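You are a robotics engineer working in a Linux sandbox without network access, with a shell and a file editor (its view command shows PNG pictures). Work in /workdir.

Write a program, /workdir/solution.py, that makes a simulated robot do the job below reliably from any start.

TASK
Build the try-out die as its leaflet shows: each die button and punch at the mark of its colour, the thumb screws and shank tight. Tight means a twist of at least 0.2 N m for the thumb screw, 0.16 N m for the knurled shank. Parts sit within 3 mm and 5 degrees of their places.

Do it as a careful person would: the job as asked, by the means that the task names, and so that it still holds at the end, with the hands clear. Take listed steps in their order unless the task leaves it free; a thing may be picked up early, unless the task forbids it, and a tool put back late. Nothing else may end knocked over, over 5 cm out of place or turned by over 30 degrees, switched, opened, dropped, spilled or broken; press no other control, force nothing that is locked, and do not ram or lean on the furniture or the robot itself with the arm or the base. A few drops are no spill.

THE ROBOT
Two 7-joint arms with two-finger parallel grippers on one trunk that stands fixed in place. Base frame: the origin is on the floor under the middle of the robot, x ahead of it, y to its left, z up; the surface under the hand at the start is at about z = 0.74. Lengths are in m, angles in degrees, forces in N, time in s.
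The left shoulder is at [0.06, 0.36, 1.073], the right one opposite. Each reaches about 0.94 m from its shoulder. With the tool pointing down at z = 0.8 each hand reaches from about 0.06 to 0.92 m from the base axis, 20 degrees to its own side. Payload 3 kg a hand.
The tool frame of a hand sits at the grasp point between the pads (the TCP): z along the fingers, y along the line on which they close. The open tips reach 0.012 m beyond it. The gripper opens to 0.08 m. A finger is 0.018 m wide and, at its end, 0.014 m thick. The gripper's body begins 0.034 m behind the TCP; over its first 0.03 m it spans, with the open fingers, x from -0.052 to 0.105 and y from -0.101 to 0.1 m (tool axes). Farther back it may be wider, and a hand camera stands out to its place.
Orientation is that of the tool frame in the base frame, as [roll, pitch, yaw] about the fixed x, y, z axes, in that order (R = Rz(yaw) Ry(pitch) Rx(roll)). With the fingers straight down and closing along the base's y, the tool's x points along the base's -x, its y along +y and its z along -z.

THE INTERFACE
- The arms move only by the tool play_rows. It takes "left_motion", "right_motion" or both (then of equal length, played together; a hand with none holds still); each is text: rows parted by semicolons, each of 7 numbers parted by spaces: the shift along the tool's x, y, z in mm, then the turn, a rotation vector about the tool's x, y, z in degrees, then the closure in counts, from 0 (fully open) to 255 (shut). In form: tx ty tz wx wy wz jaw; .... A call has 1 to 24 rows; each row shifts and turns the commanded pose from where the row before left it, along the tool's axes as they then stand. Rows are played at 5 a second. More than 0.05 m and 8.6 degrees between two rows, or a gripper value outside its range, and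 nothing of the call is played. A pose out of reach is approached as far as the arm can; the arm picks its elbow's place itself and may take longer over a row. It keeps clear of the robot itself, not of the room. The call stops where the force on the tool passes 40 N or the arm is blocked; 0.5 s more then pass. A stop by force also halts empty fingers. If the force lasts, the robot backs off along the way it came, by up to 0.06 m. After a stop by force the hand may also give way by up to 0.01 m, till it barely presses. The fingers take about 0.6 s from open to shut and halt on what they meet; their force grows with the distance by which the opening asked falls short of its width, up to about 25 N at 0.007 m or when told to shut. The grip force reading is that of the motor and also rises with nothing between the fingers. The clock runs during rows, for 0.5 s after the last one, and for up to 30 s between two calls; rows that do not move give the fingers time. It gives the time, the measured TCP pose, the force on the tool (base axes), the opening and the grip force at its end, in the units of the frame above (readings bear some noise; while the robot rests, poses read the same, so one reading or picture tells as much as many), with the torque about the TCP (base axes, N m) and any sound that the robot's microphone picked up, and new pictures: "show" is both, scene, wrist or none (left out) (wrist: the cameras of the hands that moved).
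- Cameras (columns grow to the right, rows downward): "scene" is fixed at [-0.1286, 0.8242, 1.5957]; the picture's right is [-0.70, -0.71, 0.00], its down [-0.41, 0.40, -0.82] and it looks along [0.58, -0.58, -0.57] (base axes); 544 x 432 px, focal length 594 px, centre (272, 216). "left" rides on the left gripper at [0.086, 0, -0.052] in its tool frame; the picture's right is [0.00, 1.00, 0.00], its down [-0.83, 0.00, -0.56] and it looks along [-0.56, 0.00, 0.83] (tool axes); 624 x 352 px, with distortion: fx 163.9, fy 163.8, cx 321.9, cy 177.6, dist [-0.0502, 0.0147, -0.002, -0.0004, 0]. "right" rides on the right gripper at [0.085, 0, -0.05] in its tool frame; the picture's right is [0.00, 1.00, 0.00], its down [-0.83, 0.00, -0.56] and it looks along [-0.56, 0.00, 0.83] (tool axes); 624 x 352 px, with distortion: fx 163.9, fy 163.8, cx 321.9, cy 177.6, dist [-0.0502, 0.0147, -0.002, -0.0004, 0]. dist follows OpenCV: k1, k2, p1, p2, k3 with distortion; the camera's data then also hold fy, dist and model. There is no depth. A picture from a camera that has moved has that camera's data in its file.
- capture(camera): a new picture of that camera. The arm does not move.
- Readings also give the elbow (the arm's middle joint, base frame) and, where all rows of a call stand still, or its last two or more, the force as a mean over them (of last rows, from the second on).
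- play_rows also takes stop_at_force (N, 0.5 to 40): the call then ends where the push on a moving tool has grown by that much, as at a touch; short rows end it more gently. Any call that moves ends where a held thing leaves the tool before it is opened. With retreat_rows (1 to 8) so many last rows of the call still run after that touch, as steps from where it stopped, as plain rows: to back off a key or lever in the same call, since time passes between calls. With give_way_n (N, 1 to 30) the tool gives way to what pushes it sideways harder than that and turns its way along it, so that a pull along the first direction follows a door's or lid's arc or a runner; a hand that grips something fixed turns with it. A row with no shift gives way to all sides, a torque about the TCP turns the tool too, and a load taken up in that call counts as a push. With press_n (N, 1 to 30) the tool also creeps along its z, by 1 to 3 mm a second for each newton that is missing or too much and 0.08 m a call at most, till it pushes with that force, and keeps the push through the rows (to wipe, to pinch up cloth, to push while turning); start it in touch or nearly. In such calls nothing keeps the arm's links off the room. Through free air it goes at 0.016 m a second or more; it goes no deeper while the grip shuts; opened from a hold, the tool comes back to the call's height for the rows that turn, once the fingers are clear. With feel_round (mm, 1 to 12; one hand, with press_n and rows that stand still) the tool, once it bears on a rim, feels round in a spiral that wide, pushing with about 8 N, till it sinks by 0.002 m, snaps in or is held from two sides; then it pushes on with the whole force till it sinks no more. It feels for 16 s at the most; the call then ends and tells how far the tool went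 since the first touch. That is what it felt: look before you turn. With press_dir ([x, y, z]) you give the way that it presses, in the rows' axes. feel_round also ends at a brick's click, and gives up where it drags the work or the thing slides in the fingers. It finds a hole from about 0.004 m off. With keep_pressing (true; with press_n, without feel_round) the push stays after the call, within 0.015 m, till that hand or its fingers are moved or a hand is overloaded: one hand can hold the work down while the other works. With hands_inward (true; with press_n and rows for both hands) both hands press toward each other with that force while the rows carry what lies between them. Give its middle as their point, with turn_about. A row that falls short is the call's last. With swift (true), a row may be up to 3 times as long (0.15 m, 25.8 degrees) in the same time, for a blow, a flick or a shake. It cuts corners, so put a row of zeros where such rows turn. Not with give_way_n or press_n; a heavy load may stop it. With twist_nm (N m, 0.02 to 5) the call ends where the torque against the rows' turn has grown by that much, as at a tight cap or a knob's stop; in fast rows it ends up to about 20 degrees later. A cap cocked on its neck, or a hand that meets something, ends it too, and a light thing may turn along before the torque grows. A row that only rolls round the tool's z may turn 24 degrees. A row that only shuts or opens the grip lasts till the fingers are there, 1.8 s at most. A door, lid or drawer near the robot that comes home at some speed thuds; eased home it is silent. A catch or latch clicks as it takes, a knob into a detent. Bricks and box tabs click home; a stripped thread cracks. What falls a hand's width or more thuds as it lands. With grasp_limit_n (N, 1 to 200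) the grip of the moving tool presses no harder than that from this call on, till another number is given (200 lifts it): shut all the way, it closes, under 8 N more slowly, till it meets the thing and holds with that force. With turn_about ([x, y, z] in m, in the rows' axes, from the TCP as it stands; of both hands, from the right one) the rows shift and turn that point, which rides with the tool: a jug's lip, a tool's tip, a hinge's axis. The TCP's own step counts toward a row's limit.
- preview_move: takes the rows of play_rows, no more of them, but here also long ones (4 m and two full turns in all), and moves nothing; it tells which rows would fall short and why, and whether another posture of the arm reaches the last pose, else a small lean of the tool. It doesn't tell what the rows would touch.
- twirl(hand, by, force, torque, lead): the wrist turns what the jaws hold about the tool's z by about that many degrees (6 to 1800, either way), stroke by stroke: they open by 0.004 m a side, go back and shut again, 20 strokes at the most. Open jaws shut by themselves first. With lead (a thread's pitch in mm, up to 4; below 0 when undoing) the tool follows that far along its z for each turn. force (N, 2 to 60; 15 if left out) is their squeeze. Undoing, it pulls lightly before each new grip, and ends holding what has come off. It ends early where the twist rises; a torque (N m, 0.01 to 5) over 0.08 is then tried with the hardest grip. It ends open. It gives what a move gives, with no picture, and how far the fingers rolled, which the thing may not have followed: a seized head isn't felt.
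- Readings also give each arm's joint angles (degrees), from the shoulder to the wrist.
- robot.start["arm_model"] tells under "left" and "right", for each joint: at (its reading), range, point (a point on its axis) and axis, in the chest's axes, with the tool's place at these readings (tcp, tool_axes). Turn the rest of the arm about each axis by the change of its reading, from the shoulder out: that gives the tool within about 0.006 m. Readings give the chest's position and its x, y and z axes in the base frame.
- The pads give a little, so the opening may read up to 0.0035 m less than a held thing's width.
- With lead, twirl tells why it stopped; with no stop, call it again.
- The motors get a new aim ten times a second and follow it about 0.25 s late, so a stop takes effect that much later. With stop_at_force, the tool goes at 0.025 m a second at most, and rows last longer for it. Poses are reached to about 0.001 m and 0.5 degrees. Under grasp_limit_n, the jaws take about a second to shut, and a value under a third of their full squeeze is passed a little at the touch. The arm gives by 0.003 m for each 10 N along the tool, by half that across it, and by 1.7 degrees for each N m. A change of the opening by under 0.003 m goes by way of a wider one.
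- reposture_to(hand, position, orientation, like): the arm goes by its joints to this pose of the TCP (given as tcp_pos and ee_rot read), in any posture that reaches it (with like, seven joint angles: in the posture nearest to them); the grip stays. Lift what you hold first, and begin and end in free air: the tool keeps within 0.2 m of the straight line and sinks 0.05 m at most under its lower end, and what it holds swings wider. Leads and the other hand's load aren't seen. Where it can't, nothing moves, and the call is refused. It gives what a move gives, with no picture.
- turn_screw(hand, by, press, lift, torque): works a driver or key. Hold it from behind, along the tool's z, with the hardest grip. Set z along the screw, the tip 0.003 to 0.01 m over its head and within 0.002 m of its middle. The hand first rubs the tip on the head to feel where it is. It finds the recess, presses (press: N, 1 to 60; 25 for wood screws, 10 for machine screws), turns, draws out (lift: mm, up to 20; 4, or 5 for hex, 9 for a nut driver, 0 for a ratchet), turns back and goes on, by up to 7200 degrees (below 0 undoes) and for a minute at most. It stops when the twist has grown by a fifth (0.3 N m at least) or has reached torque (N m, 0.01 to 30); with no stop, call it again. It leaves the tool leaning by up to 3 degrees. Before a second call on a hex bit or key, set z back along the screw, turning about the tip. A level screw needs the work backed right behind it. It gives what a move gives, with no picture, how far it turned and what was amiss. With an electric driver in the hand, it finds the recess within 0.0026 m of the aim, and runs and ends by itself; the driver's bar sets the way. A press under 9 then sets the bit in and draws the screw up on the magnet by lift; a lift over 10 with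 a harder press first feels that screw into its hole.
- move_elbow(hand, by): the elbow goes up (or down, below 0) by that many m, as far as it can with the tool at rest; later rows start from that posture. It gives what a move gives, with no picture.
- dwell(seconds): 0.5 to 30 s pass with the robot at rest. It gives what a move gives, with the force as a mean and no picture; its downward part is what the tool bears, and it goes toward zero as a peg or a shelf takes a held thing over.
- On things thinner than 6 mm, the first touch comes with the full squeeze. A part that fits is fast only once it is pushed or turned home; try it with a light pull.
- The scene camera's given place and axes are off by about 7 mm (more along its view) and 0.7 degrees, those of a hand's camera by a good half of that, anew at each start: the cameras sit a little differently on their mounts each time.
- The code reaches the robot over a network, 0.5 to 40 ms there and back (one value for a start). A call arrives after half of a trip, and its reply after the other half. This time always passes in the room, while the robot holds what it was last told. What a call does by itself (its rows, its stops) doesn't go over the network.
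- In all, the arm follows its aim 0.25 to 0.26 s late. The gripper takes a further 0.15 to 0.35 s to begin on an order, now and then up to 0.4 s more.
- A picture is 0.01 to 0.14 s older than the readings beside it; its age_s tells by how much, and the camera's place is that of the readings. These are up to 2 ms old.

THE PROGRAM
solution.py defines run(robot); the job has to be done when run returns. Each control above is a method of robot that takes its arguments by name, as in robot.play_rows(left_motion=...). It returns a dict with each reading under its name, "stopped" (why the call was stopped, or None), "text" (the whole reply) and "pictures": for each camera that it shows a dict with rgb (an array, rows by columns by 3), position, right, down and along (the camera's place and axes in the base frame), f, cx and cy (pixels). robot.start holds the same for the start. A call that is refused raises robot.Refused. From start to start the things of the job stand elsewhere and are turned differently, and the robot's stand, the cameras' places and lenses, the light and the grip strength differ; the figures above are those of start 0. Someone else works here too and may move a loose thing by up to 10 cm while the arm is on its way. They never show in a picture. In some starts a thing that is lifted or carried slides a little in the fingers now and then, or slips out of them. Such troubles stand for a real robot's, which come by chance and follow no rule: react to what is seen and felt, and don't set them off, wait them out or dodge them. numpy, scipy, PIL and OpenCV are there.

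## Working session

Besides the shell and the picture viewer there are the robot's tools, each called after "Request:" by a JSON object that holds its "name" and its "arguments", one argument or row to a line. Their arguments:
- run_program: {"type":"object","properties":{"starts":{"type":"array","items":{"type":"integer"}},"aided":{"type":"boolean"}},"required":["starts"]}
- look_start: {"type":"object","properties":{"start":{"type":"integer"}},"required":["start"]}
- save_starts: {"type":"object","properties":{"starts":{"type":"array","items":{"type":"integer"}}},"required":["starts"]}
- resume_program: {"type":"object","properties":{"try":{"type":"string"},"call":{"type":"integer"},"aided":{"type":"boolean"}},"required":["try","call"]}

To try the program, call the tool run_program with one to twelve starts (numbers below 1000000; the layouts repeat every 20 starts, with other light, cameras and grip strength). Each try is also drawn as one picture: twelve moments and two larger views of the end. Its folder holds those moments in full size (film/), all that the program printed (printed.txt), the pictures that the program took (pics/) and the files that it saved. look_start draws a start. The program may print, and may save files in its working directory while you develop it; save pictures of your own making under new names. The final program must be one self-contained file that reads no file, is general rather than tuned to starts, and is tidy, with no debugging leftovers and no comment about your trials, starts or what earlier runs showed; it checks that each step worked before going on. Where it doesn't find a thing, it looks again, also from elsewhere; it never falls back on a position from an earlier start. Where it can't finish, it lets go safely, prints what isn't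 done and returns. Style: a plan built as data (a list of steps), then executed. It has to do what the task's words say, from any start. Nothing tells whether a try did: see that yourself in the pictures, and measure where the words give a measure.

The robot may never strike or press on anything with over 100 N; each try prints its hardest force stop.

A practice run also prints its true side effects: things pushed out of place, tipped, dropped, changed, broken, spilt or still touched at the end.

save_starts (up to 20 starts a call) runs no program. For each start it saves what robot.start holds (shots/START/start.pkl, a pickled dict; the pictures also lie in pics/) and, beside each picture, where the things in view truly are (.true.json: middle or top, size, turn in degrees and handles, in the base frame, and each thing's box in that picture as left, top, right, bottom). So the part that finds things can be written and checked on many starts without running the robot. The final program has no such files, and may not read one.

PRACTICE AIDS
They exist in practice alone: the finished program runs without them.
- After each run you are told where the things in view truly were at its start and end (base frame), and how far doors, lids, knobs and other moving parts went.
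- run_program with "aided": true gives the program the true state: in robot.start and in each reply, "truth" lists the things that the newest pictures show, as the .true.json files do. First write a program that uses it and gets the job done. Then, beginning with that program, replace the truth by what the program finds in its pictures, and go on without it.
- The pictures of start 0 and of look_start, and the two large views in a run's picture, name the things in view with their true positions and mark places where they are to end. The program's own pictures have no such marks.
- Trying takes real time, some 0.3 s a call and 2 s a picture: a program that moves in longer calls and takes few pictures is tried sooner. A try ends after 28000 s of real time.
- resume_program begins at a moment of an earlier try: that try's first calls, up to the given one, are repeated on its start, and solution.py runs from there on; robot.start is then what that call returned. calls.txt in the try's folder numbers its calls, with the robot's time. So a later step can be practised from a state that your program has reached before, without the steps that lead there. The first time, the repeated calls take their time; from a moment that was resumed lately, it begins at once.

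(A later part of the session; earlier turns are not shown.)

```bash
cd /workdir; cat src/40_arm.py src/50_scene.py
```

```text
# ------------------------------------------------------------------ the arms

class Trouble(Exception):
    """Something did not go as it should; the step may be tried again."""


class Linkage:
    """The joints of one arm."""

    def __init__(self, model, chest):
        self.zero = np.array(model["at"])
        self.low, self.high = np.transpose(model["range"])
        self.pivots = apply(chest, model["point"])
        self.axes = unit(np.array(model["axis"])) @ chest[:3, :3].T
        self.tool = chest @ frame(model["tcp"], Rotation.from_matrix(np.transpose(model["tool_axes"])).as_matrix())
        self.shoulder = self.pivots[0]

    def forward(self, joints):
        """For each row of joint angles: the tool's pose, and the pivots and axes of the joints."""
        motion, pivots, axes = np.tile(np.eye(4), (len(joints), 1, 1)), [], []
        for pivot, axis, angles in zip(self.pivots, self.axes, np.radians(joints - self.zero).T):
            pivots.append(motion[:, :3, :3] @ pivot + motion[:, :3, 3])
            axes.append(motion[:, :3, :3] @ axis)
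            motion[:, :3, :3] = motion[:, :3, :3] @ Rotation.from_rotvec(np.outer(angles, axis)).as_matrix()
            motion[:, :3, 3] = pivots[-1] - motion[:, :3, :3] @ pivot
        return motion @ self.tool, np.stack(pivots, 1), np.stack(axes, 1)

    def solve(self, poses):
        """For each tool pose: joint angles with the elbow up, and by how many degrees they are within limits."""
        poses = np.array(poses)
        joints = np.tile(self.zero, (len(poses), 1))
        for round_ in range(28):
            now, pivots, axes = self.forward(joints)
            along = now[:, :3, 2]
            twist = np.arctan2(np.sum(now[:, :3, 1] * poses[:, :3, 0] - now[:, :3, 0] * poses[:, :3, 1], 1),
                               np.sum(now[:, :3, :2] * poses[:, :3, :2], (1, 2)))
            error = np.c_[4 * (poses - now)[:, :3, 3], np.cross(along, poses[:, :3, 2]) + along * twist[:, None]]
            effect = np.concatenate([4 * np.cross(axes, now[:, None, :3, 3] - pivots), axes], 2)
            ease = np.radians(-joints) * [0, 0, 0.5, 0, 0.1, 0, 0] * (round_ < 20)
            ease[:, 6] = twist * np.sum(along * axes[:, 6], 1)
            error -= np.einsum("njk,nj->nk", effect, ease)
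            push = np.linalg.solve(effect.transpose(0, 2, 1) @ effect + 0.004 * np.eye(6), error[..., None])
            step = (effect @ push)[..., 0]
            joints = joints + np.degrees(ease + step / np.maximum(1, norm(step) / 0.35)[:, None])
        middle = (self.low + self.high) / 2
        joints = middle + wrapped(joints - middle)
        slack = np.minimum(np.minimum(joints - self.low, self.high - joints).min(1), np.abs(joints[:, 3]) - 38)
        return joints, np.where(norm(error) < 0.01, slack, -90)


class Arm:
    """One arm: what it last read, what it holds, and its moves."""

    def __init__(self, robot, name):
        start = robot.start
        self.robot, self.name = robot, name
        self.linkage = Linkage(start["arm_model"][name], frame(start["chest position"], np.transpose(start["chest axes"])))
        self.rest = frame(self.linkage.shoulder * (1, 1.1, 1) + (0.3, 0, 0)) @ DOWN
        self.opening = OPEN
        self.load = None  # the body in the fingers, with its pose in the tool's frame
        self.read(start)
        self.camera = Camera(start["pictures"][name], self.pose)
        self.first_view = View(start["pictures"][name], self.camera, self.pose, self.width)

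    def read(self, reply):
        def reading(key):
            return np.array(reply[f"{self.name}_{key}"])

        self.pose = frame(reading("tcp_pos"), Rotation.from_euler("xyz", reading("ee_rot"), degrees=True).as_matrix())
        self.width, self.joints, self.stopped = float(reading("grip_width")), reading("joint angles"), reply["stopped"]
        if self.load and self.is_shut:
            raise Trouble(f"the {self.load.kind.name} slipped out of the fingers")
        return reply

    def distance(self, points):
        return norm((points - self.linkage.shoulder)[..., :2])

    @property
    def is_shut(self):
        return self.width < 4 * MM

    @property
    def held(self):
        return Body(self.load.kind, self.pose @ self.load.pose)

    @property
    def at_rest(self):
        return mismatch(self.pose, self.rest) < 0.03

    def play(self, poses, **options):
        """Goes through these poses, one to a row, till a call is stopped."""
        jaw = round(255 * (1 - self.opening / OPEN))
        steps = [step_between(np.eye(4), inverse(a) @ b) for a, b in zip([self.pose, *poses], poses)]
        rows = [" ".join(f"{value:.3f}" for value in (*step[:3] / MM, *np.degrees(step[3:]))) + f" {jaw}" for step in steps]
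        for first in range(0, len(rows), 24):
            self.read(self.robot.play_rows(**{f"{self.name}_motion": ";".join(rows[first:first + 24])}, **options))
            if self.stopped:
                return

    def move(self, *targets, pace=0.03, **options):
        """Goes along straight lines through these poses, by at most `pace` metres in a row."""
        self.play(along_lines([self.pose, *targets], pace, 8), **options)

    def settle(self, target, within=0.5 * MM):
        """Goes to a pose close by, and takes up what the joints have left over."""
        for _ in range(4):
            if mismatch(self.pose, target) > within:
                self.move(target, pace=5 * MM, stop_at_force=10)
                if self.stopped:
                    return

    def raise_elbow(self):
        """Brings the elbow back up, where the plans take it to be."""
        joints, slack = self.linkage.solve([self.pose])
        now, wanted = self.linkage.forward(np.vstack([self.joints, joints]))[1][:, 3, 2]
        if slack[0] > 0 and wanted - now > 0.015:
            self.read(self.robot.move_elbow(hand=self.name, by=float(wanted - now)))

    def grip(self, opening):
        if opening != self.opening:
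            self.opening = opening
            self.play([self.pose])

    def look(self):
        self.read(self.robot.dwell(seconds=0.5))
        return View(self.robot.capture(camera=self.name)["pictures"][self.name], self.camera, self.pose, self.width)


# ------------------------------------------------------------------ what stands where

def resting_poses(kind, place):
    """Rough poses in which a part may rest with its middle or its head at a place."""
    shape = kind.shape
    if kind.is_round:
        ways = [np.eye(4)] + [turn("z", a) @ turn("y", 90) for a in range(0, 180 if kind.ends_alike else 360, 20)]
        ways += [turn("x", 180)] * (not kind.ends_alike)
        ways += [turn("z", a) @ turn("y", 50) for a in range(0, 360, 45) if not kind.stands]
        anchors, levels = (shape.middle, UP * (shape.high[2] - 4 * MM)), (0, 12 * MM)
    else:
        ways, anchors, levels = [turn("z", a) for a in range(0, 180, 10)], (shape.middle,), (0, 12 * MM, 22 * MM)
    poses = []
    for way, anchor in itertools.product(ways, anchors):
        pose = shifted(way, place - apply(way, anchor))
        lowest = apply(pose, shape.hull)[:, 2].min()
        poses += [pose] + [shifted(pose, UP * (BENCH_Z + level - lowest)) for level in levels]
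    return np.array(poses)


def find_flat(kind, backdrops, grid, blur):
    """The best pose of a large thing that stands flat at the height of the bench."""
    places = sightings(kind.colour, backdrops, grid, (blur, blur, 0))[:2]
    if not len(places):
        raise Trouble(f"the {kind.name} is not in sight")
    seeds = np.array([frame((*place[:2], BENCH_Z)) @ turn("z", a) for place in places for a in range(0, 360, 10)])
    play = kind.shape.reach / MM / 8
    return best_poses(kind, seeds, freedom(play, play, yaw=6), backdrops, [], 20)[0]


def by_gold_mark(body, backdrops):
    """The body's pose or that pose turned end for end, whichever puts its first mark on something gold."""
    (x0, x1), (y0, y1), (z, _) = body.shape.marks[0]
    patch = lattice(np.linspace(x0 - 3 * MM, x1 + 3 * MM, 9), np.linspace(y0 - 4 * MM, y1 + 4 * MM, 9), [z + MM])

    def warmth(pose):
        points, total = apply(pose, patch[:, :, 0]), 0
        for backdrop in backdrops:
            light = backdrop.view.light_at(backdrop.view.project(points))[backdrop.evidence(points, GOLD)[0]]
            total += np.sum(light[:, 0] > 2 * light[:, 2])
        return total

    return max((body.pose, body.pose @ turn("z", 180)), key=warmth)


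def facing(backdrops, place, count=5):
    """The nearest views that have a place in sight."""
    clear = [backdrop for backdrop in backdrops if backdrop.evidence(place[None] + UP * 5 * MM, ORANGE)[1][0]]
    return sorted(clear or backdrops, key=lambda backdrop: norm(backdrop.eye - place))[:count]


class Scene:
    """All that is known of the room, the tray and board, the die (its shoe first) and the loose parts."""

    def __init__(self, views):
        grid = lattice(np.arange(-0.4, 1.3, 0.02), np.arange(-1.3, 1.3, 0.02), [BENCH_Z])
        self.bench = Body(BENCH, find_flat(BENCH_IN_VIEW, [Backdrop(view, []) for view in views], grid, 12))
        self.fixtures, self.die, self.loose = [Body(UNSEEN, self.bench.pose)], [], []

    @property
    def room(self):
        return [self.bench, Body(LEAFLET_STAND, self.bench.pose @ LEAFLET_ON_BENCH), Body(WALLS, self.bench.pose)]

    def bodies(self, but=()):
        return [body for body in (*self.room, *self.fixtures, *self.die, *self.loose) if body not in but]

    def from_front_edge(self, points):
        return apply(inverse(self.bench.pose), points)[..., 0] - BENCH.shape.low[0]

    def from_edges(self, points):
        return np.min((BENCH.shape.high - np.abs(apply(inverse(self.bench.pose), points)))[..., :2], -1)

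    def grid(self, spacing, heights, place=None, radius=1.0):
        """Points over the bench, or over the piece of it round a place."""
        middle = np.zeros(3) if place is None else apply(inverse(self.bench.pose), place)
        middle = np.clip(middle, BENCH.shape.low, BENCH.shape.high)
        low, high = np.maximum(middle - radius, BENCH.shape.low), np.minimum(middle + radius, BENCH.shape.high)
        return apply(self.bench.pose, lattice(spread(low[0], high[0], spacing), spread(low[1], high[1], spacing), heights))

    def find_fixtures(self, views):
        """Finds the tray, the board and the shoe, and from them how the cameras sit on the hands."""
        backdrops, found = [Backdrop(view, self.room[:2]) for view in views], []
        for kind in TRAY, BOARD, SHOE:
            body = Body(kind, find_flat(kind, backdrops, self.grid(0.01, [0.015]), 6))
            if kind is BOARD:
                body.pose = max((body.pose @ turn("z", a) for a in (0, 90)), key=lambda pose: abs(pose[:, 0] @ self.bench.pose[:, 0]))
            if kind is SHOE:
                body.pose = by_gold_mark(body, backdrops)
            found.append(body)
            for backdrop in backdrops:
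                backdrop.add(body)
        cameras = list(dict.fromkeys(view.camera for view in views))
        align([([body], freedom(10, 10, yaw=3)) for body in found], views, [], np.geomspace(8, 1.5, 30), cameras)
        align([([self.bench], freedom(20, 20, yaw=3))], views, found + self.room[1:2], (16, 12, 8, 6, 4, 2))
        self.fixtures, self.die = found[:2], found[2:]

    def find_die(self, views, others=()):
        """Makes the poses of the shoe and of all that is fitted to it agree with new views."""
        shoe, before, others = self.die[0], self.die[0].pose, [*self.bodies(but=self.die), *others]
        if lock_on(self.die, freedom(6, 6, yaw=4), views, others) < 0.45:
            move_together(self.die, before)
            pose = find_flat(SHOE, [Backdrop(view, others) for view in views], self.grid(0.01, [0.02], shoe.middle, 0.2), 6)
            pose = max((pose, pose @ turn("z", 180)), key=lambda pose: pose[:, 0] @ before[:, 0])
            if lock_on(self.die, freedom(6, 6, yaw=4), views, others, [pose]) < 0.4:
                move_together(self.die, before)
                raise Trouble("the die shoe is not where it was")
        plates = [body for body in self.die if not body.kind.is_round]
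        align([([plate], freedom(0.3, 0.3, yaw=0.2)) for plate in plates], views, others + self.die, (2, 1.5, 1.5))

    def confirm_die(self, view, held):
        """Checks in one view, past a part in the hand, that the die stands where it did."""
        others = [*self.bodies(but=self.die), held]
        if likeness(self.die[0], [Backdrop(view, others + self.die[1:])]) < -0.2:
            raise Trouble("the die shoe is not where it was")
        align([(self.die, freedom(0.3, 0.3, yaw=0.1))], [view], others, (2, 1.5, 1.5))

    def find_parts(self, views, place=None, radius=1.0):
        """Finds the loose parts anew, all over the bench or round a place."""
        doubted = [part for part in self.loose if place is None or norm((part.middle - place)[:2]) < radius]
        backdrops = [Backdrop(view, self.bodies(but=doubted)) for view in views]
        self.loose = [part for part in self.loose if part not in doubted]
        grid = self.grid(4 * MM, np.arange(6, 126, 6) * MM, place, radius + 0.02)
        unfitted = collections.Counter(PARTS) - collections.Counter(body.kind for body in self.die)
        for colour in sorted({kind.colour for kind in unfitted}):
            kinds = [kind for kind in unfitted.elements() if kind.colour == colour]
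            places = (sightings(colour, backdrops, grid, (1, 1, 1)) if kinds[0].is_round
                      else sightings(colour, backdrops, grid[::3, ::3], (2, 2, 1)))
            self.find_colour(kinds, places, backdrops, doubted)
        for part in doubted:
            if (sum(other.kind is part.kind for other in self.loose) < unfitted[part.kind] and likeness(part, backdrops) > -0.1
                    and all(norm(part.middle - other.middle) > 15 * MM for other in self.loose)):
                self.loose.append(part)

    def find_colour(self, kinds, places, backdrops, former):
        """Explains the sightings of one colour by parts of these kinds, the part that explains the most first."""
        def merit(part, near, place, support):
            return plausibility(part.kind, part.pose[None], near, place, support)[0]

        offers, bodies = [], self.bodies()
        for place, kind in itertools.product(places[:2 * len(kinds) + 1], dict.fromkeys(kinds)):
            near = facing(backdrops, place)
            support = [body for body in bodies if body.distance(place) < 2 * kind.shape.reach + 0.02] or [self.bench]
            free = freedom(5, 5, 4, 15, 15, 15) if kind.is_round else freedom(15, 15, 4, 2, 2, 6)
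            poses = best_poses(kind, resting_poses(kind, place), free, near, support)[:3]
            poses += [part.pose for part in former if part.kind is kind and part.distance(place) < 0.01]
            offers += [(Body(kind, pose), near, place, support) for pose in poses]
        while offers := [offer for offer in offers if offer[0].kind in kinds and is_there(*offer[:2]) and merit(*offer) > 0]:
            favourite, near, *where = max(offers, key=lambda offer: merit(*offer))
            rivals = [part for part, *_ in offers if norm(part.middle - favourite.middle) < 0.025
                      and merit(part, near, *where) > 0.65 * merit(favourite, near, *where)]
            views = [backdrop.view for backdrop in near]
            shares = {part: self.sharpen(part, views) for part in rivals}
            part = max(rivals, key=lambda part: merit(part, near, *where) * shares[part])
            offers = [offer for offer in offers if offer[0] not in rivals]
            is_extra = sum(other.kind is part.kind for other in self.die + self.loose) >= PARTS.count(part.kind)
            if shares[part] > (0.5 if is_extra else 0.25):
                if len(part.shape.marks):
                    part.pose = by_gold_mark(part, near)
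                kinds.remove(part.kind)
                self.loose.append(part)
                for backdrop in backdrops:
                    backdrop.add(part)

    def sharpen(self, part, views):
        """Lays a part's edges on those in the views and sets it on what bears it. Gives the agreement."""
        others, about_middle = self.bodies(but=[part]), frame(part.shape.middle)
        if not part.kind.is_round:
            lock_on([part], freedom(4, 4, 1, 1, 1, 2), views, others)
        align([([part], freedom(1, 1, 1, 3, 3, 3))], views, others, (3, 2, 2, 1.5, 1.5))
        if part.kind.ends_alike and part.tilt > 90:
            part.pose = part.pose @ about_middle @ turn("x", 180) @ inverse(about_middle)
        if np.radians(part.tilt) * part.shape.reach < (1.5 * MM if part.kind.stands else 0.8 * MM):
            part.pose = frame(part.middle) @ turn("z", heading(part.pose[:, 0])) @ inverse(about_middle)
        poses = np.array([shifted(part.pose, UP * height) for height in np.linspace(4 * MM, -4 * MM, 21)])
        gaps = np.min([body.gaps(part.shape, poses, MM) for body in others], 0)
        if borne := np.argmax(gaps < min(gaps[0], 0) - 0.2 * MM):
            part.pose = poses[borne - 1]
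        align([([part], freedom(1, 1, yaw=2))], views, others, (2, 1.5, 1.5))
        return agreement([part], views, others)
```

```bash
cd /workdir; cat src/60_planning.py
```

```text
# ------------------------------------------------------------------ choosing grips, views and ways

BLOCKED = 100.0  # the cost of what cannot be done
DICE = np.random.default_rng(0)
SPINS = np.array([turn("z", angle) for angle in range(0, 360, 15)])


def cheapest(costs, further_costs):
    """The least total cost and its index. The further costs are dear to work out, so only those that matter are."""
    order, best = np.argsort(costs), (BLOCKED, 0)
    for first in range(0, len(order), 48):
        indices = order[first:first + 48]
        if costs[indices[0]] >= min(best[0] - 0.1, BLOCKED):
            break
        best = min(best, *zip(costs[indices] + further_costs(indices), indices))
    return best


def hand(opening, caution=1.0):
    """The pieces of a hand in the tool's frame, each with the room that it wants."""
    return [(Body(fingers(round(opening / MM)), np.eye(4)), 5 * MM * caution), (Body(PALM, np.eye(4)), 10 * MM * caution)]


def crowding(pieces, poses, bodies, leaving=False):
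    """For each pose: what it costs that the pieces which ride on it come near the bodies.

    When leaving, nothing is too near that is no nearer than at the first pose.
    """
    costs = np.zeros(len(poses))
    for body, (piece, room) in itertools.product(bodies, pieces):
        free = costs < BLOCKED
        if not free.any():
            break
        gaps = body.gaps(piece.shape, poses[free] @ piece.pose, room)
        least = min(room / 8, 1.25 * MM, gaps[0] - MM / 2 if leaving else room)
        costs[free] += 3 * (1 - np.maximum(gaps, 0) / room) ** 2 + (5 if body.movable else BLOCKED) * (gaps < least)
    return costs


def strain(arm, poses, bodies):
    """For each tool pose: what it costs that a joint comes near its limit, or the wrist or forearm near the bodies."""
    joints, slack = arm.linkage.solve(poses)
    _, pivots, axes = arm.linkage.forward(joints)
    elbow, wrist, across = pivots[:, 3], pivots[:, 5], 0.06 * axes[:, 5]
    balls = np.stack([wrist + share * (elbow - wrist) + side * across for share in (0, 0.3, 0.6) for side in (-1, 1)], 1)
    gaps = np.min([body.distance(balls, 0.1).min(1) for body in bodies], 0) - 0.06
    return (3 * np.maximum(1 - slack / 25, 0) ** 2 + 3 * (1 - gaps / 0.04) ** 2 + BLOCKED * ((slack < 4) | (gaps < 0)))


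def trouble_at(arm, pieces, poses, bodies, leaving=False):
    costs = crowding(pieces, poses, bodies, leaving)
    if np.any(costs < BLOCKED):
        costs[costs < BLOCKED] += strain(arm, poses[costs < BLOCKED], bodies)
    return costs


def trouble_along(arm, pieces, poses, shifts, bodies):
    """For each pose: the worst trouble at any of these shifts from it."""
    costs = np.zeros(len(poses))
    for shift in shifts:
        free = costs < BLOCKED
        costs[free] = np.maximum(costs[free], trouble_at(arm, pieces, shifted(poses[free], shift), bodies))
    return costs


def lean_cost(poses):
    lean = np.degrees(np.arccos(np.clip(-poses[:, 2, 2], -1, 1)))
    return lean / 40 + BLOCKED * (lean > 95)


def route(arm, target, scene):
    """Knots for a clear way to a pose, with the wrist turning the way round that it can go."""
    start, bodies = arm.pose, scene.bodies()
    shares = np.linspace(0, 1, 7)[:, None]
    tools = arm.linkage.forward(arm.joints + shares * (arm.linkage.solve([target])[0] - arm.joints))[0]
    tools[0], tools[-1] = start, target
    if np.degrees(norm(step_between(tools[3], nudged(start, step_between(start, target) / 2))[3:])) < 25:
        tools = [nudged(start, step_between(start, target) * share) for share in shares]
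    pieces = hand(max(arm.width, arm.opening), 2.5) + ([(arm.load, 12 * MM)] if arm.load else [])
    options, inward = [], scene.bench.pose[:3, 0]
    for lane, rise in itertools.product(((0, 1), (0, 0.17), (0, 0.08), (0.12, 1)), (None, 0, 0.02, 0.045, 0.07, 0.1, 0.15)):
        ends = np.array([start[:3, 3], target[:3, 3]])
        if rise is not None:
            ends[:, 2] = ends[:, 2].max() + rise
        depths = np.maximum(scene.from_front_edge(ends), 0)
        ends += np.outer(np.clip(depths, *lane) - depths, inward)
        cost = 5 * norm(np.diff([start[:3, 3], *ends, target[:3, 3]], axis=0)).sum()
        if arm.load:
            cost += 10 * (ends[:, 2].mean() - BENCH_Z)
            cost += 300 * norm(ends[1] - ends[0]) * np.maximum(0.12 - scene.from_front_edge(ends), 0).mean()
        if all(abs(cost - option[0]) > 1e-6 for option in options):
            knots = [frame(place, tool[:3, :3]) for place, tool in zip(ends[0] + shares * (ends[1] - ends[0]), tools)]
            options.append((cost, knots + [target]))
    best = BLOCKED, None
    for cost, knots in sorted(options, key=lambda option: option[0]):
        if cost < best[0]:
            troubles = trouble_at(arm, pieces, np.array([start, *along_lines([start, *knots], 0.012, 6)]), bodies, True)
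            troubles = np.maximum(troubles[2:-1] - min(troubles[0], troubles[-1], 3), 0)
            best = min(best, (cost + troubles.max(initial=0) + troubles.sum() / 10, knots), key=lambda option: option[0])
    if best[1] is None:
        raise Trouble(f"the {arm.name} hand finds no clear way")
    return best[1]


def viewpoint(arm, place, scene, earlier):
    """A tool pose from which the camera sees a place close up, and from another side than in the earlier views."""
    offsets = lattice((-0.03, 0.02, 0.07), (-0.07, 0, 0.07), (0.05, 0.08, 0.11, 0.15, 0.2)).reshape(-1, 3)
    turns = np.concatenate([SPINS @ DOWN @ turn("y", lean) for lean in (0, -25, 25)])
    poses = shifted(turns[:, None] @ np.array([frame(-offset) for offset in offsets]), place).reshape(-1, 4, 4)
    eye = arm.camera.mount[:3, 3]
    sights, bodies = apply(poses, [eye])[:, 0] - place, scene.bodies()
    costs = norm(sights) / 0.04 + 2 * lean_cost(poses) + norm(poses[:, :3, 0] - arm.pose[:3, 0])
    costs += DICE.uniform(0, 0.5, len(poses))
    costs += 4 * np.tile(fingers(round(arm.opening / MM)).shape.hit(eye, offsets - eye, 12 * MM) < 1, len(turns))
    for body in bodies:
        if body.distance(place) > 3 * MM:
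            costs += 4 * (body.hit(place, unit(sights), 2 * MM) < norm(sights))
    for view in earlier:
        costs += 6 * np.maximum(1 - norm(unit(sights) - unit(view.eye - place)) / 0.7, 0)
    cost, index = cheapest(costs, lambda indices: trouble_at(arm, hand(arm.opening, 3), poses[indices], bodies))
    if cost >= BLOCKED:
        raise Trouble(f"the {arm.name} hand finds no place to look from")
    return poses[index]


@functools.cache
def holds(kind):
    """The ways to hold a part: its poses in the tool's frame, the widths between the pads, and the costs."""
    shape, found = kind.shape, []
    layers = shape.rounds[:, 2:] * (1, 1, 2) if kind.is_round else [(*shape.boxes[0, 2], shape.size[1])]
    pitches, depths = range(-170, 181, 10) if kind.is_round else range(-30, 31, 10), np.array([0, 3, 5, 7, 8.5, 10]) * MM
    for height, pitch, depth in itertools.product(np.array(kind.grips) * MM, pitches, depths):
        low, high, width = next(layer for layer in layers if layer[0] < height < layer[1])
        pose = frame(UP * depth) @ turn("y", pitch) @ DOWN @ frame(-UP * height)
        x, _, z = apply(pose, lattice(np.linspace(-3, 3, 7) * MM, [0], spread(low, high, MM / 2)).reshape(-1, 3)).T
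        on_pad = (np.abs(x) < 9 * MM) & (z > -7 * MM) & (z < 12 * MM)
        share, hull = on_pad.mean() * max((high - low) / (13 * MM), 1), apply(pose, shape.hull)
        if (share > 0.28 and PALM.shape.distance(hull).min() > 3 * MM
                and fingers(round(width / MM) + 1).shape.distance(hull).min() > 0):
            shallowness = 6 * max(1 - share, 0) + 200 * max(z[on_pad].min() + 2 * MM, 0)
            found.append((pose, width, shallowness + 30 * abs(shape.high[2] - 6 * MM - height) * kind.is_round))
    if kind.is_round:
        for aside, depth, end in itertools.product((-6, 0, 6), (3, 6, 8.5, 10, 11.5), (-90, 90)):
            pose = frame((aside * MM, 0, depth * MM)) @ DOWN @ turn("x", end) @ frame(-shape.middle)
            found.append((pose, shape.size[2], 3 + (depth + abs(aside)) / 4))
    if len(shape.marks):
        found += [(pose @ turn("z", 180), width, cost) for pose, width, cost in found]
    return [np.array(column) for column in zip(*found)]


def likenesses(kind):
    """The turns that leave a part as it was."""
    turns = SPINS if kind.is_round else SPINS[:1] if len(kind.shape.marks) else SPINS[::12]
    over = frame(kind.shape.middle) @ turn("y", 180) @ frame(-kind.shape.middle)
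    return np.concatenate([turns, over @ turns]) if kind.ends_alike else turns


@dataclasses.dataclass
class Target:
    """Where a part may be put: its poses, what each costs, how far it slides in and how far it may be let fall."""

    poses: np.ndarray
    costs: np.ndarray
    slide: float = 0.0
    fall: float = 0.0

    @classmethod
    def at(cls, part, slide, fall):
        poses = part.pose @ likenesses(part.kind)
        return cls(poses, np.zeros(len(poses)), slide, fall)


def plan_release(arm, hold, width, target, bodies):
    """The cheapest way to put down what is held so: the cost, which pose, and how far above it is let go."""
    falls = np.unique(np.linspace(0, target.fall, 5 + int(target.fall / 0.012)))
    tools = target.poses @ inverse(hold)
    poses = np.concatenate([shifted(tools, UP * fall) for fall in falls])
    costs = np.add.outer(2 * falls / (target.fall + 5 * MM), target.costs + lean_cost(tools)).ravel()
    pieces = hand(min(width + 10 * MM, OPEN))

    def further_costs(indices):
        totals = trouble_at(arm, pieces, poses[indices], bodies)
        free = totals < BLOCKED
        totals[free] += trouble_at(arm, pieces, shifted(tools[indices[free] % len(tools)], UP * (target.slide + 0.025)), bodies)
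        return totals

    cost, index = cheapest(costs, further_costs)
    return cost, index % len(tools), falls[index // len(tools)]


def way_out(arm, grasp, load, opening, bodies):
    """The cost and the shifts by which a part that is gripped so comes free: straight up, or out from under something."""
    resting = Body(load.kind, grasp @ load.pose)
    near = [body for body in bodies if body.gaps(resting.shape, resting.pose[None], 0.02)[0] < 0.02]
    heights = np.arange(0.03, 0.1, 0.01)
    lifted = crowding([(load, 10 * MM)], np.array([shifted(grasp, UP * height) for height in heights]), near)
    rise = UP * heights[np.argmin(lifted + 20 * heights)]
    sideways = [UP * 5 * MM + spin[:3, 0] * run for run in (0.015, 0.035, 0.06) for spin in SPINS[::3]]
    for cost, shifts in [(0, [rise])] + [(1 + 20 * norm(side), [UP * 5 * MM, side, side + rise]) for side in sideways]:
        poses = along_lines([shifted(grasp, UP * 4 * MM)] + [shifted(grasp, shift) for shift in shifts], 6 * MM, 8)
        if all(body.movable or body.gaps(load.shape, poses @ load.pose, MM).min() > -1.5 * MM for body in bodies):
            if crowding(hand(opening), poses, bodies).max() < BLOCKED:
                return cost + trouble_at(arm, hand(opening), poses[-1:], bodies)[0], shifts
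    return BLOCKED, []


@dataclasses.dataclass
class Transfer:
    """How a part is to be taken up and where it is to go; with no target, how it is to be pushed."""

    cost: float = BLOCKED
    arm: Arm = None
    grasp: np.ndarray = None  # the tool's pose
    hold: np.ndarray = None   # the part's pose in the tool's frame
    width: float = 0.0
    opening: float = 0.0
    shifts: list = None       # the way out from the grasp
    target: Target = None


def grasps_of(part):
    """The tool poses in which a part can be gripped where it is, which hold each one gives, and the costs."""
    turns, (poses, _, costs) = likenesses(part.kind), holds(part.kind)
    if part.kind.is_round and 3 < part.tilt < 177:
        turns = turn("z", heading(part.pose[2])) @ np.concatenate([turns, turns @ turn("z", 7.5)])
    grasps = (part.pose @ turns[:, None] @ inverse(poses)).reshape(-1, 4, 4)
    ways, slopes = np.arange(len(grasps)) % len(poses), np.abs(grasps[:, 2, 1])
    return grasps, ways, costs[ways] + lean_cost(grasps) + 6 * slopes + BLOCKED * (slopes > 0.6)


def plan_transfer(arms, part, target, bodies):
    """The cheapest way to take a part from where it is to a target."""
    (poses, widths, _), (grasps, ways, costs), best = holds(part.kind), grasps_of(part), Transfer()
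    least = np.array([np.min(target.costs + lean_cost(target.poses @ inverse(hold))) for hold in poses])
    openings = np.minimum(widths[:, None] + (14 * MM, 7 * MM), OPEN)
    release_cost = functools.cache(lambda arm, way: plan_release(arm, poses[way], widths[way], target, bodies)[0])

    def worth_trying():
        """The cost under which an option may still win; the longer the search, the more it has to promise."""
        return best.cost - 0.3 - release_cost.cache_info().currsize / 25 * (best.cost < BLOCKED)

    order = np.argsort(costs + least[ways])
    arms = [arm for arm in arms if max(arm.distance(part.middle), arm.distance(target.poses[:, :3, 3]).min()) < 0.92]
    for indices, arm in itertools.product(np.split(order, range(200, len(order), 200)), arms):
        indices = indices[costs[indices] + least[ways[indices]] < worth_trying()]
        options = []
        for opening in np.unique(openings[ways[indices]]):
            some = indices[np.any(openings[ways[indices]] == opening, 1)]
            totals = costs[some] + 0.8 * (opening - widths[ways[some]] < 10 * MM)
            options += zip(totals + trouble_at(arm, hand(opening), grasps[some], bodies), some, itertools.repeat(opening))
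        for cost, index, opening in sorted(options):
            way = ways[index]
            if cost + least[way] < worth_trying() and cost + release_cost(arm, way) < best.cost - 0.1:
                out_cost, shifts = way_out(arm, grasps[index], Body(part.kind, poses[way]), opening, bodies)
                if (total := cost + release_cost(arm, way) + out_cost) < best.cost:
                    best = Transfer(total, arm, grasps[index], poses[way], widths[way], opening, shifts, target)
    return best


def plan_best(arms, part, goals, bodies):
    """The cheapest transfer to one of several targets, each given with what it costs in itself."""
    best = Transfer()
    for extra, target in goals:
        if extra + 3 < best.cost:
            transfer = plan_transfer(arms, part, target, bodies)
            best = min(best, dataclasses.replace(transfer, cost=transfer.cost + extra), key=lambda option: option.cost)
    return best


def in_the_way(transfer, parts):
    """Those of the parts that the hand would meet in a transfer."""
    way = along_lines([transfer.grasp, *(shifted(transfer.grasp, shift) for shift in transfer.shifts)], 6 * MM, 8)
    return [part for part in parts if crowding(hand(transfer.opening), np.array([transfer.grasp, *way]), [part]).max() > 2.5]


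def resting_places(part, scene, avoid=()):
    """Targets at which a part can be put down in the open, well away from the parts to avoid."""
    kind, tray, bodies = part.kind, scene.fixtures[0], scene.bodies(but=[part])
    on_tray = lattice(spread(-85, 85, 20), spread(-105, 105, 20), [12]).reshape(-1, 3)
    spots = np.vstack([scene.grid(0.02, [0]).reshape(-1, 3), apply(tray.pose, np.vstack([on_tray, TRAY_TOPS]) * MM)])
    inside, height = scene.from_edges(spots), spots[:, 2] - BENCH_Z

    def room(above):
        """How far each spot is from the nearest thing that rises by more than this over it."""
        nearest = np.full(len(spots), 0.12)
        for body in bodies:
            for point in body.hull:
                nearest = np.where(point[2] > spots[:, 2] + above, np.minimum(nearest, norm((spots - point)[:, :2])), nearest)
            nearest[body.distance(spots + UP * above) < 0] = 0
        return nearest

    foot_room, away = room(3 * MM), norm((spots - part.middle)[:, :2])
    costs = 40 * np.maximum(0.06 - foot_room, 0) + 30 * (0.12 - room(0.04)) + DICE.uniform(0, 0.5, len(spots))
    costs += 2 * norm(spots - scene.die[0].middle) + 2 * away
    costs += BLOCKED * ((foot_room < kind.shape.reach + 5 * MM) | (away < 0.02))
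    costs += sum(60 * np.maximum(0.14 - norm(spots - other.middle), 0) for other in avoid)

    def target(way, extra, groups):
        chosen = [index for group in groups for index in np.argsort(costs + BLOCKED * ~group)[:3] if group[index]]
        base = shifted(way, -apply(way, kind.shape.middle) * (1, 1, 0) - UP * apply(way, kind.shape.hull)[:, 2].min())
        turns = SPINS @ base if way[2, 2] > 0.9 else (SPINS[::2, None] @ base @ SPINS[::6]).reshape(-1, 4, 4)
        rolls_off = 3 * np.abs(turns[:, :3, 2] @ scene.bench.pose[:3, 1])
        return Target(np.concatenate([shifted(turns, spots[index]) for index in chosen]),
                      np.add.outer(costs[chosen] + extra, rolls_off).ravel())

    if kind.stands:
        yield target(np.eye(4), 0, [(inside > 0.06) & (height < 0.02), (inside > 0.025) & (inside < 0.06), height > 0.02])
    else:
        holes, depth = HOLDERS[kind is SCREW]
        empty = [place for place in apply(tray.pose, np.array(holes) * MM)
                 if all(norm((other.middle - place)[:2]) > 0.02 for other in scene.loose)]
        if empty:
            poses = np.concatenate([shifted(SPINS, place) for place in empty])
            nearness = sum(10 * np.maximum(0.14 - norm(poses[:, :3, 3] - other.middle), 0) for other in avoid)
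            yield Target(poses, np.ones(len(poses)) + nearness, depth * MM, 12 * MM)
    if kind.is_round:
        yield target(turn("y", 90), 4, [(inside > 0.05) & (scene.from_front_edge(spots) < 0.15) & (height < 0.02)])


def plan_push(arms, part, scene, bodies):
    """The cheapest way to push a part, with the shut fingers, to where it can be gripped."""
    (foot, top), runs, best = np.sort(part.hull[:, 2])[[0, -1]], np.arange(0.015, 0.15, 0.015), Transfer()
    grasps, ways, costs = grasps_of(part)
    handy = (costs < BLOCKED) & (lean_cost(grasps) < 0.6) & (np.abs(grasps[:, 2, 1]) < 0.1)
    handy &= apply(grasps, fingers(20).shape.hull[::5])[..., 2].min(1) > foot + 1.5 * MM
    widths = holds(part.kind)[1][ways]
    samples = {width: DICE.permutation(grasps[handy & (widths == width)])[:12] for width in np.unique(widths[handy])}
    lengthwise = turn("z", heading(part.pose[:3, 2 * part.kind.is_round]))
    tools = np.concatenate([lengthwise @ SPINS @ DOWN @ turn("y", lean) for lean in (0, -22, 22, -38, 38)] * 2)
    tools, hull = tools @ frame(-UP * 12 * MM), fingers(0).shape.hull
    tips = apply(tools, hull[hull[:, 2] > 0])
    levels = np.repeat([foot + 3 * MM, max(top - 8 * MM, foot + 4 * MM)], len(tools) // 2)
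    tools[:, :3, 3] += part.middle * (1, 1, 0) + np.outer(levels - tips[..., 2].min(1), UP)
    for way in (lengthwise @ SPINS[::1 if part.kind.is_round else 12])[:, :3, 0]:
        shifts = np.array([frame(way * run) for run in runs])
        clear = [body.gaps(part.shape, shifts @ shifted(part.pose, UP * 3 * MM), MM) > 0 for body in bodies]
        clear.append(scene.from_edges(part.middle + shifts[:, :3, 3]) > min(scene.from_edges(part.middle) - 5 * MM, 0.05))
        outcomes = np.full(len(runs), BLOCKED)
        for width, some in samples.items():
            tried = crowding(hand(width + 8 * MM, 2), (shifts[:, None] @ some).reshape(-1, 4, 4), bodies)
            outcomes = np.minimum(outcomes, tried.reshape(len(runs), -1).min(1) + 100 * (width - min(samples)))
        outcomes += 8 * runs + BLOCKED * (1 - np.cumprod(np.all(clear, 0)))
        starts = tools.copy()
        starts[:, :3, 3] += np.outer(np.min((part.hull - part.middle) @ way) - np.max(tips @ way, 1) - 4 * MM, way)
        costs = lean_cost(starts) + 4 * np.abs(starts[:, :3, 0] @ way * (starts[:, :3, 1] @ way)) + 100 * (levels - foot)
        costs += 2 * abs(way @ lengthwise[:3, 1]) + crowding(hand(0), starts, [part]) + DICE.uniform(0, 1)
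        for arm, choice in itertools.product(arms, {np.argmin(outcomes), np.argmax(outcomes < BLOCKED)}):
            shift = way * (runs[choice] + 4 * MM)
            if outcomes[choice] + costs.min() < best.cost and arm.distance(part.middle) < 0.9:
                cost, index = cheapest(costs + outcomes[choice], lambda indices: trouble_along(
                    arm, hand(0), starts[indices], (*np.linspace(0 * shift, shift, 5), UP * 0.04), bodies))
                best = min(best, Transfer(cost, arm, starts[index], shifts=[shift]), key=lambda option: option.cost)
    return best


def plan_drag(arms, scene):
    """The post by which the shoe is best drawn, and the shift; None where it stands well enough."""
    shoe, others = scene.die[0], scene.bodies(but=[scene.bench, *scene.die])
    posts = np.outer(POSTS, (MM, 0, 0))

    def stretch(arm, points):
        return (np.maximum(arm.distance(points) - 0.68, 0) / 0.05) ** 2

    def unhandiness(poses):
        tops = apply(poses, posts)
        reach = [np.min([stretch(arm, part.middle) + stretch(arm, tops if part.kind.is_round else poses[:, None, :3, 3]).max(1)
                         for arm in arms], 0) for part in scene.loose]
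        aside = (np.maximum(np.abs(scene.from_front_edge(tops) - 0.12).max(1) - 0.025, 0) / 0.025) ** 2
        rooms = [0.11 if body in scene.loose and (body.tilt > 10 or not body.kind.is_round) else 0.05 for body in others]
        crowded = [((room - body.gaps(SHOE.shape, poses, room)) / 0.035) ** 2 for body, room in zip(others, rooms)]
        return np.mean(reach, 0) + aside + np.sum(crowded, 0)

    best = unhandiness(shoe.pose[None])[0] - 0.6, None
    least_gaps = [body.gaps(SHOE.shape, shoe.pose[None], 0.016)[0] - MM for body in others]
    for post, spin in itertools.product(posts, SPINS):
        poses, stride = [shoe.pose], spin[:3, 0] * 0.015
        for _ in range(10):
            lever, top = poses[-1][:3, :3] @ post, apply(poses[-1], post)
            swivel = np.degrees(np.cross(lever, stride)[2] / (lever @ lever + SHOE_DRAG_RADIUS ** 2))
            poses.append(frame(top + stride) @ turn("z", swivel) @ frame(-top) @ poses[-1])
        poses = np.array(poses[1:])
        clear = [body.gaps(SHOE.shape, poses, 0.016) > gap for body, gap in zip(others, least_gaps)]
        clear.append(apply(inverse(scene.bench.pose) @ poses, SHOE.shape.hull)[..., 0].min(1) > BENCH.shape.low[0] - 5 * MM)
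        for count, cost in enumerate(unhandiness(poses)[np.cumprod(np.all(clear, 0)) > 0], 1):
            best = min(best, (cost + 0.06 * count, (post, stride * count)), key=lambda option: option[0])
    return best[1]
```

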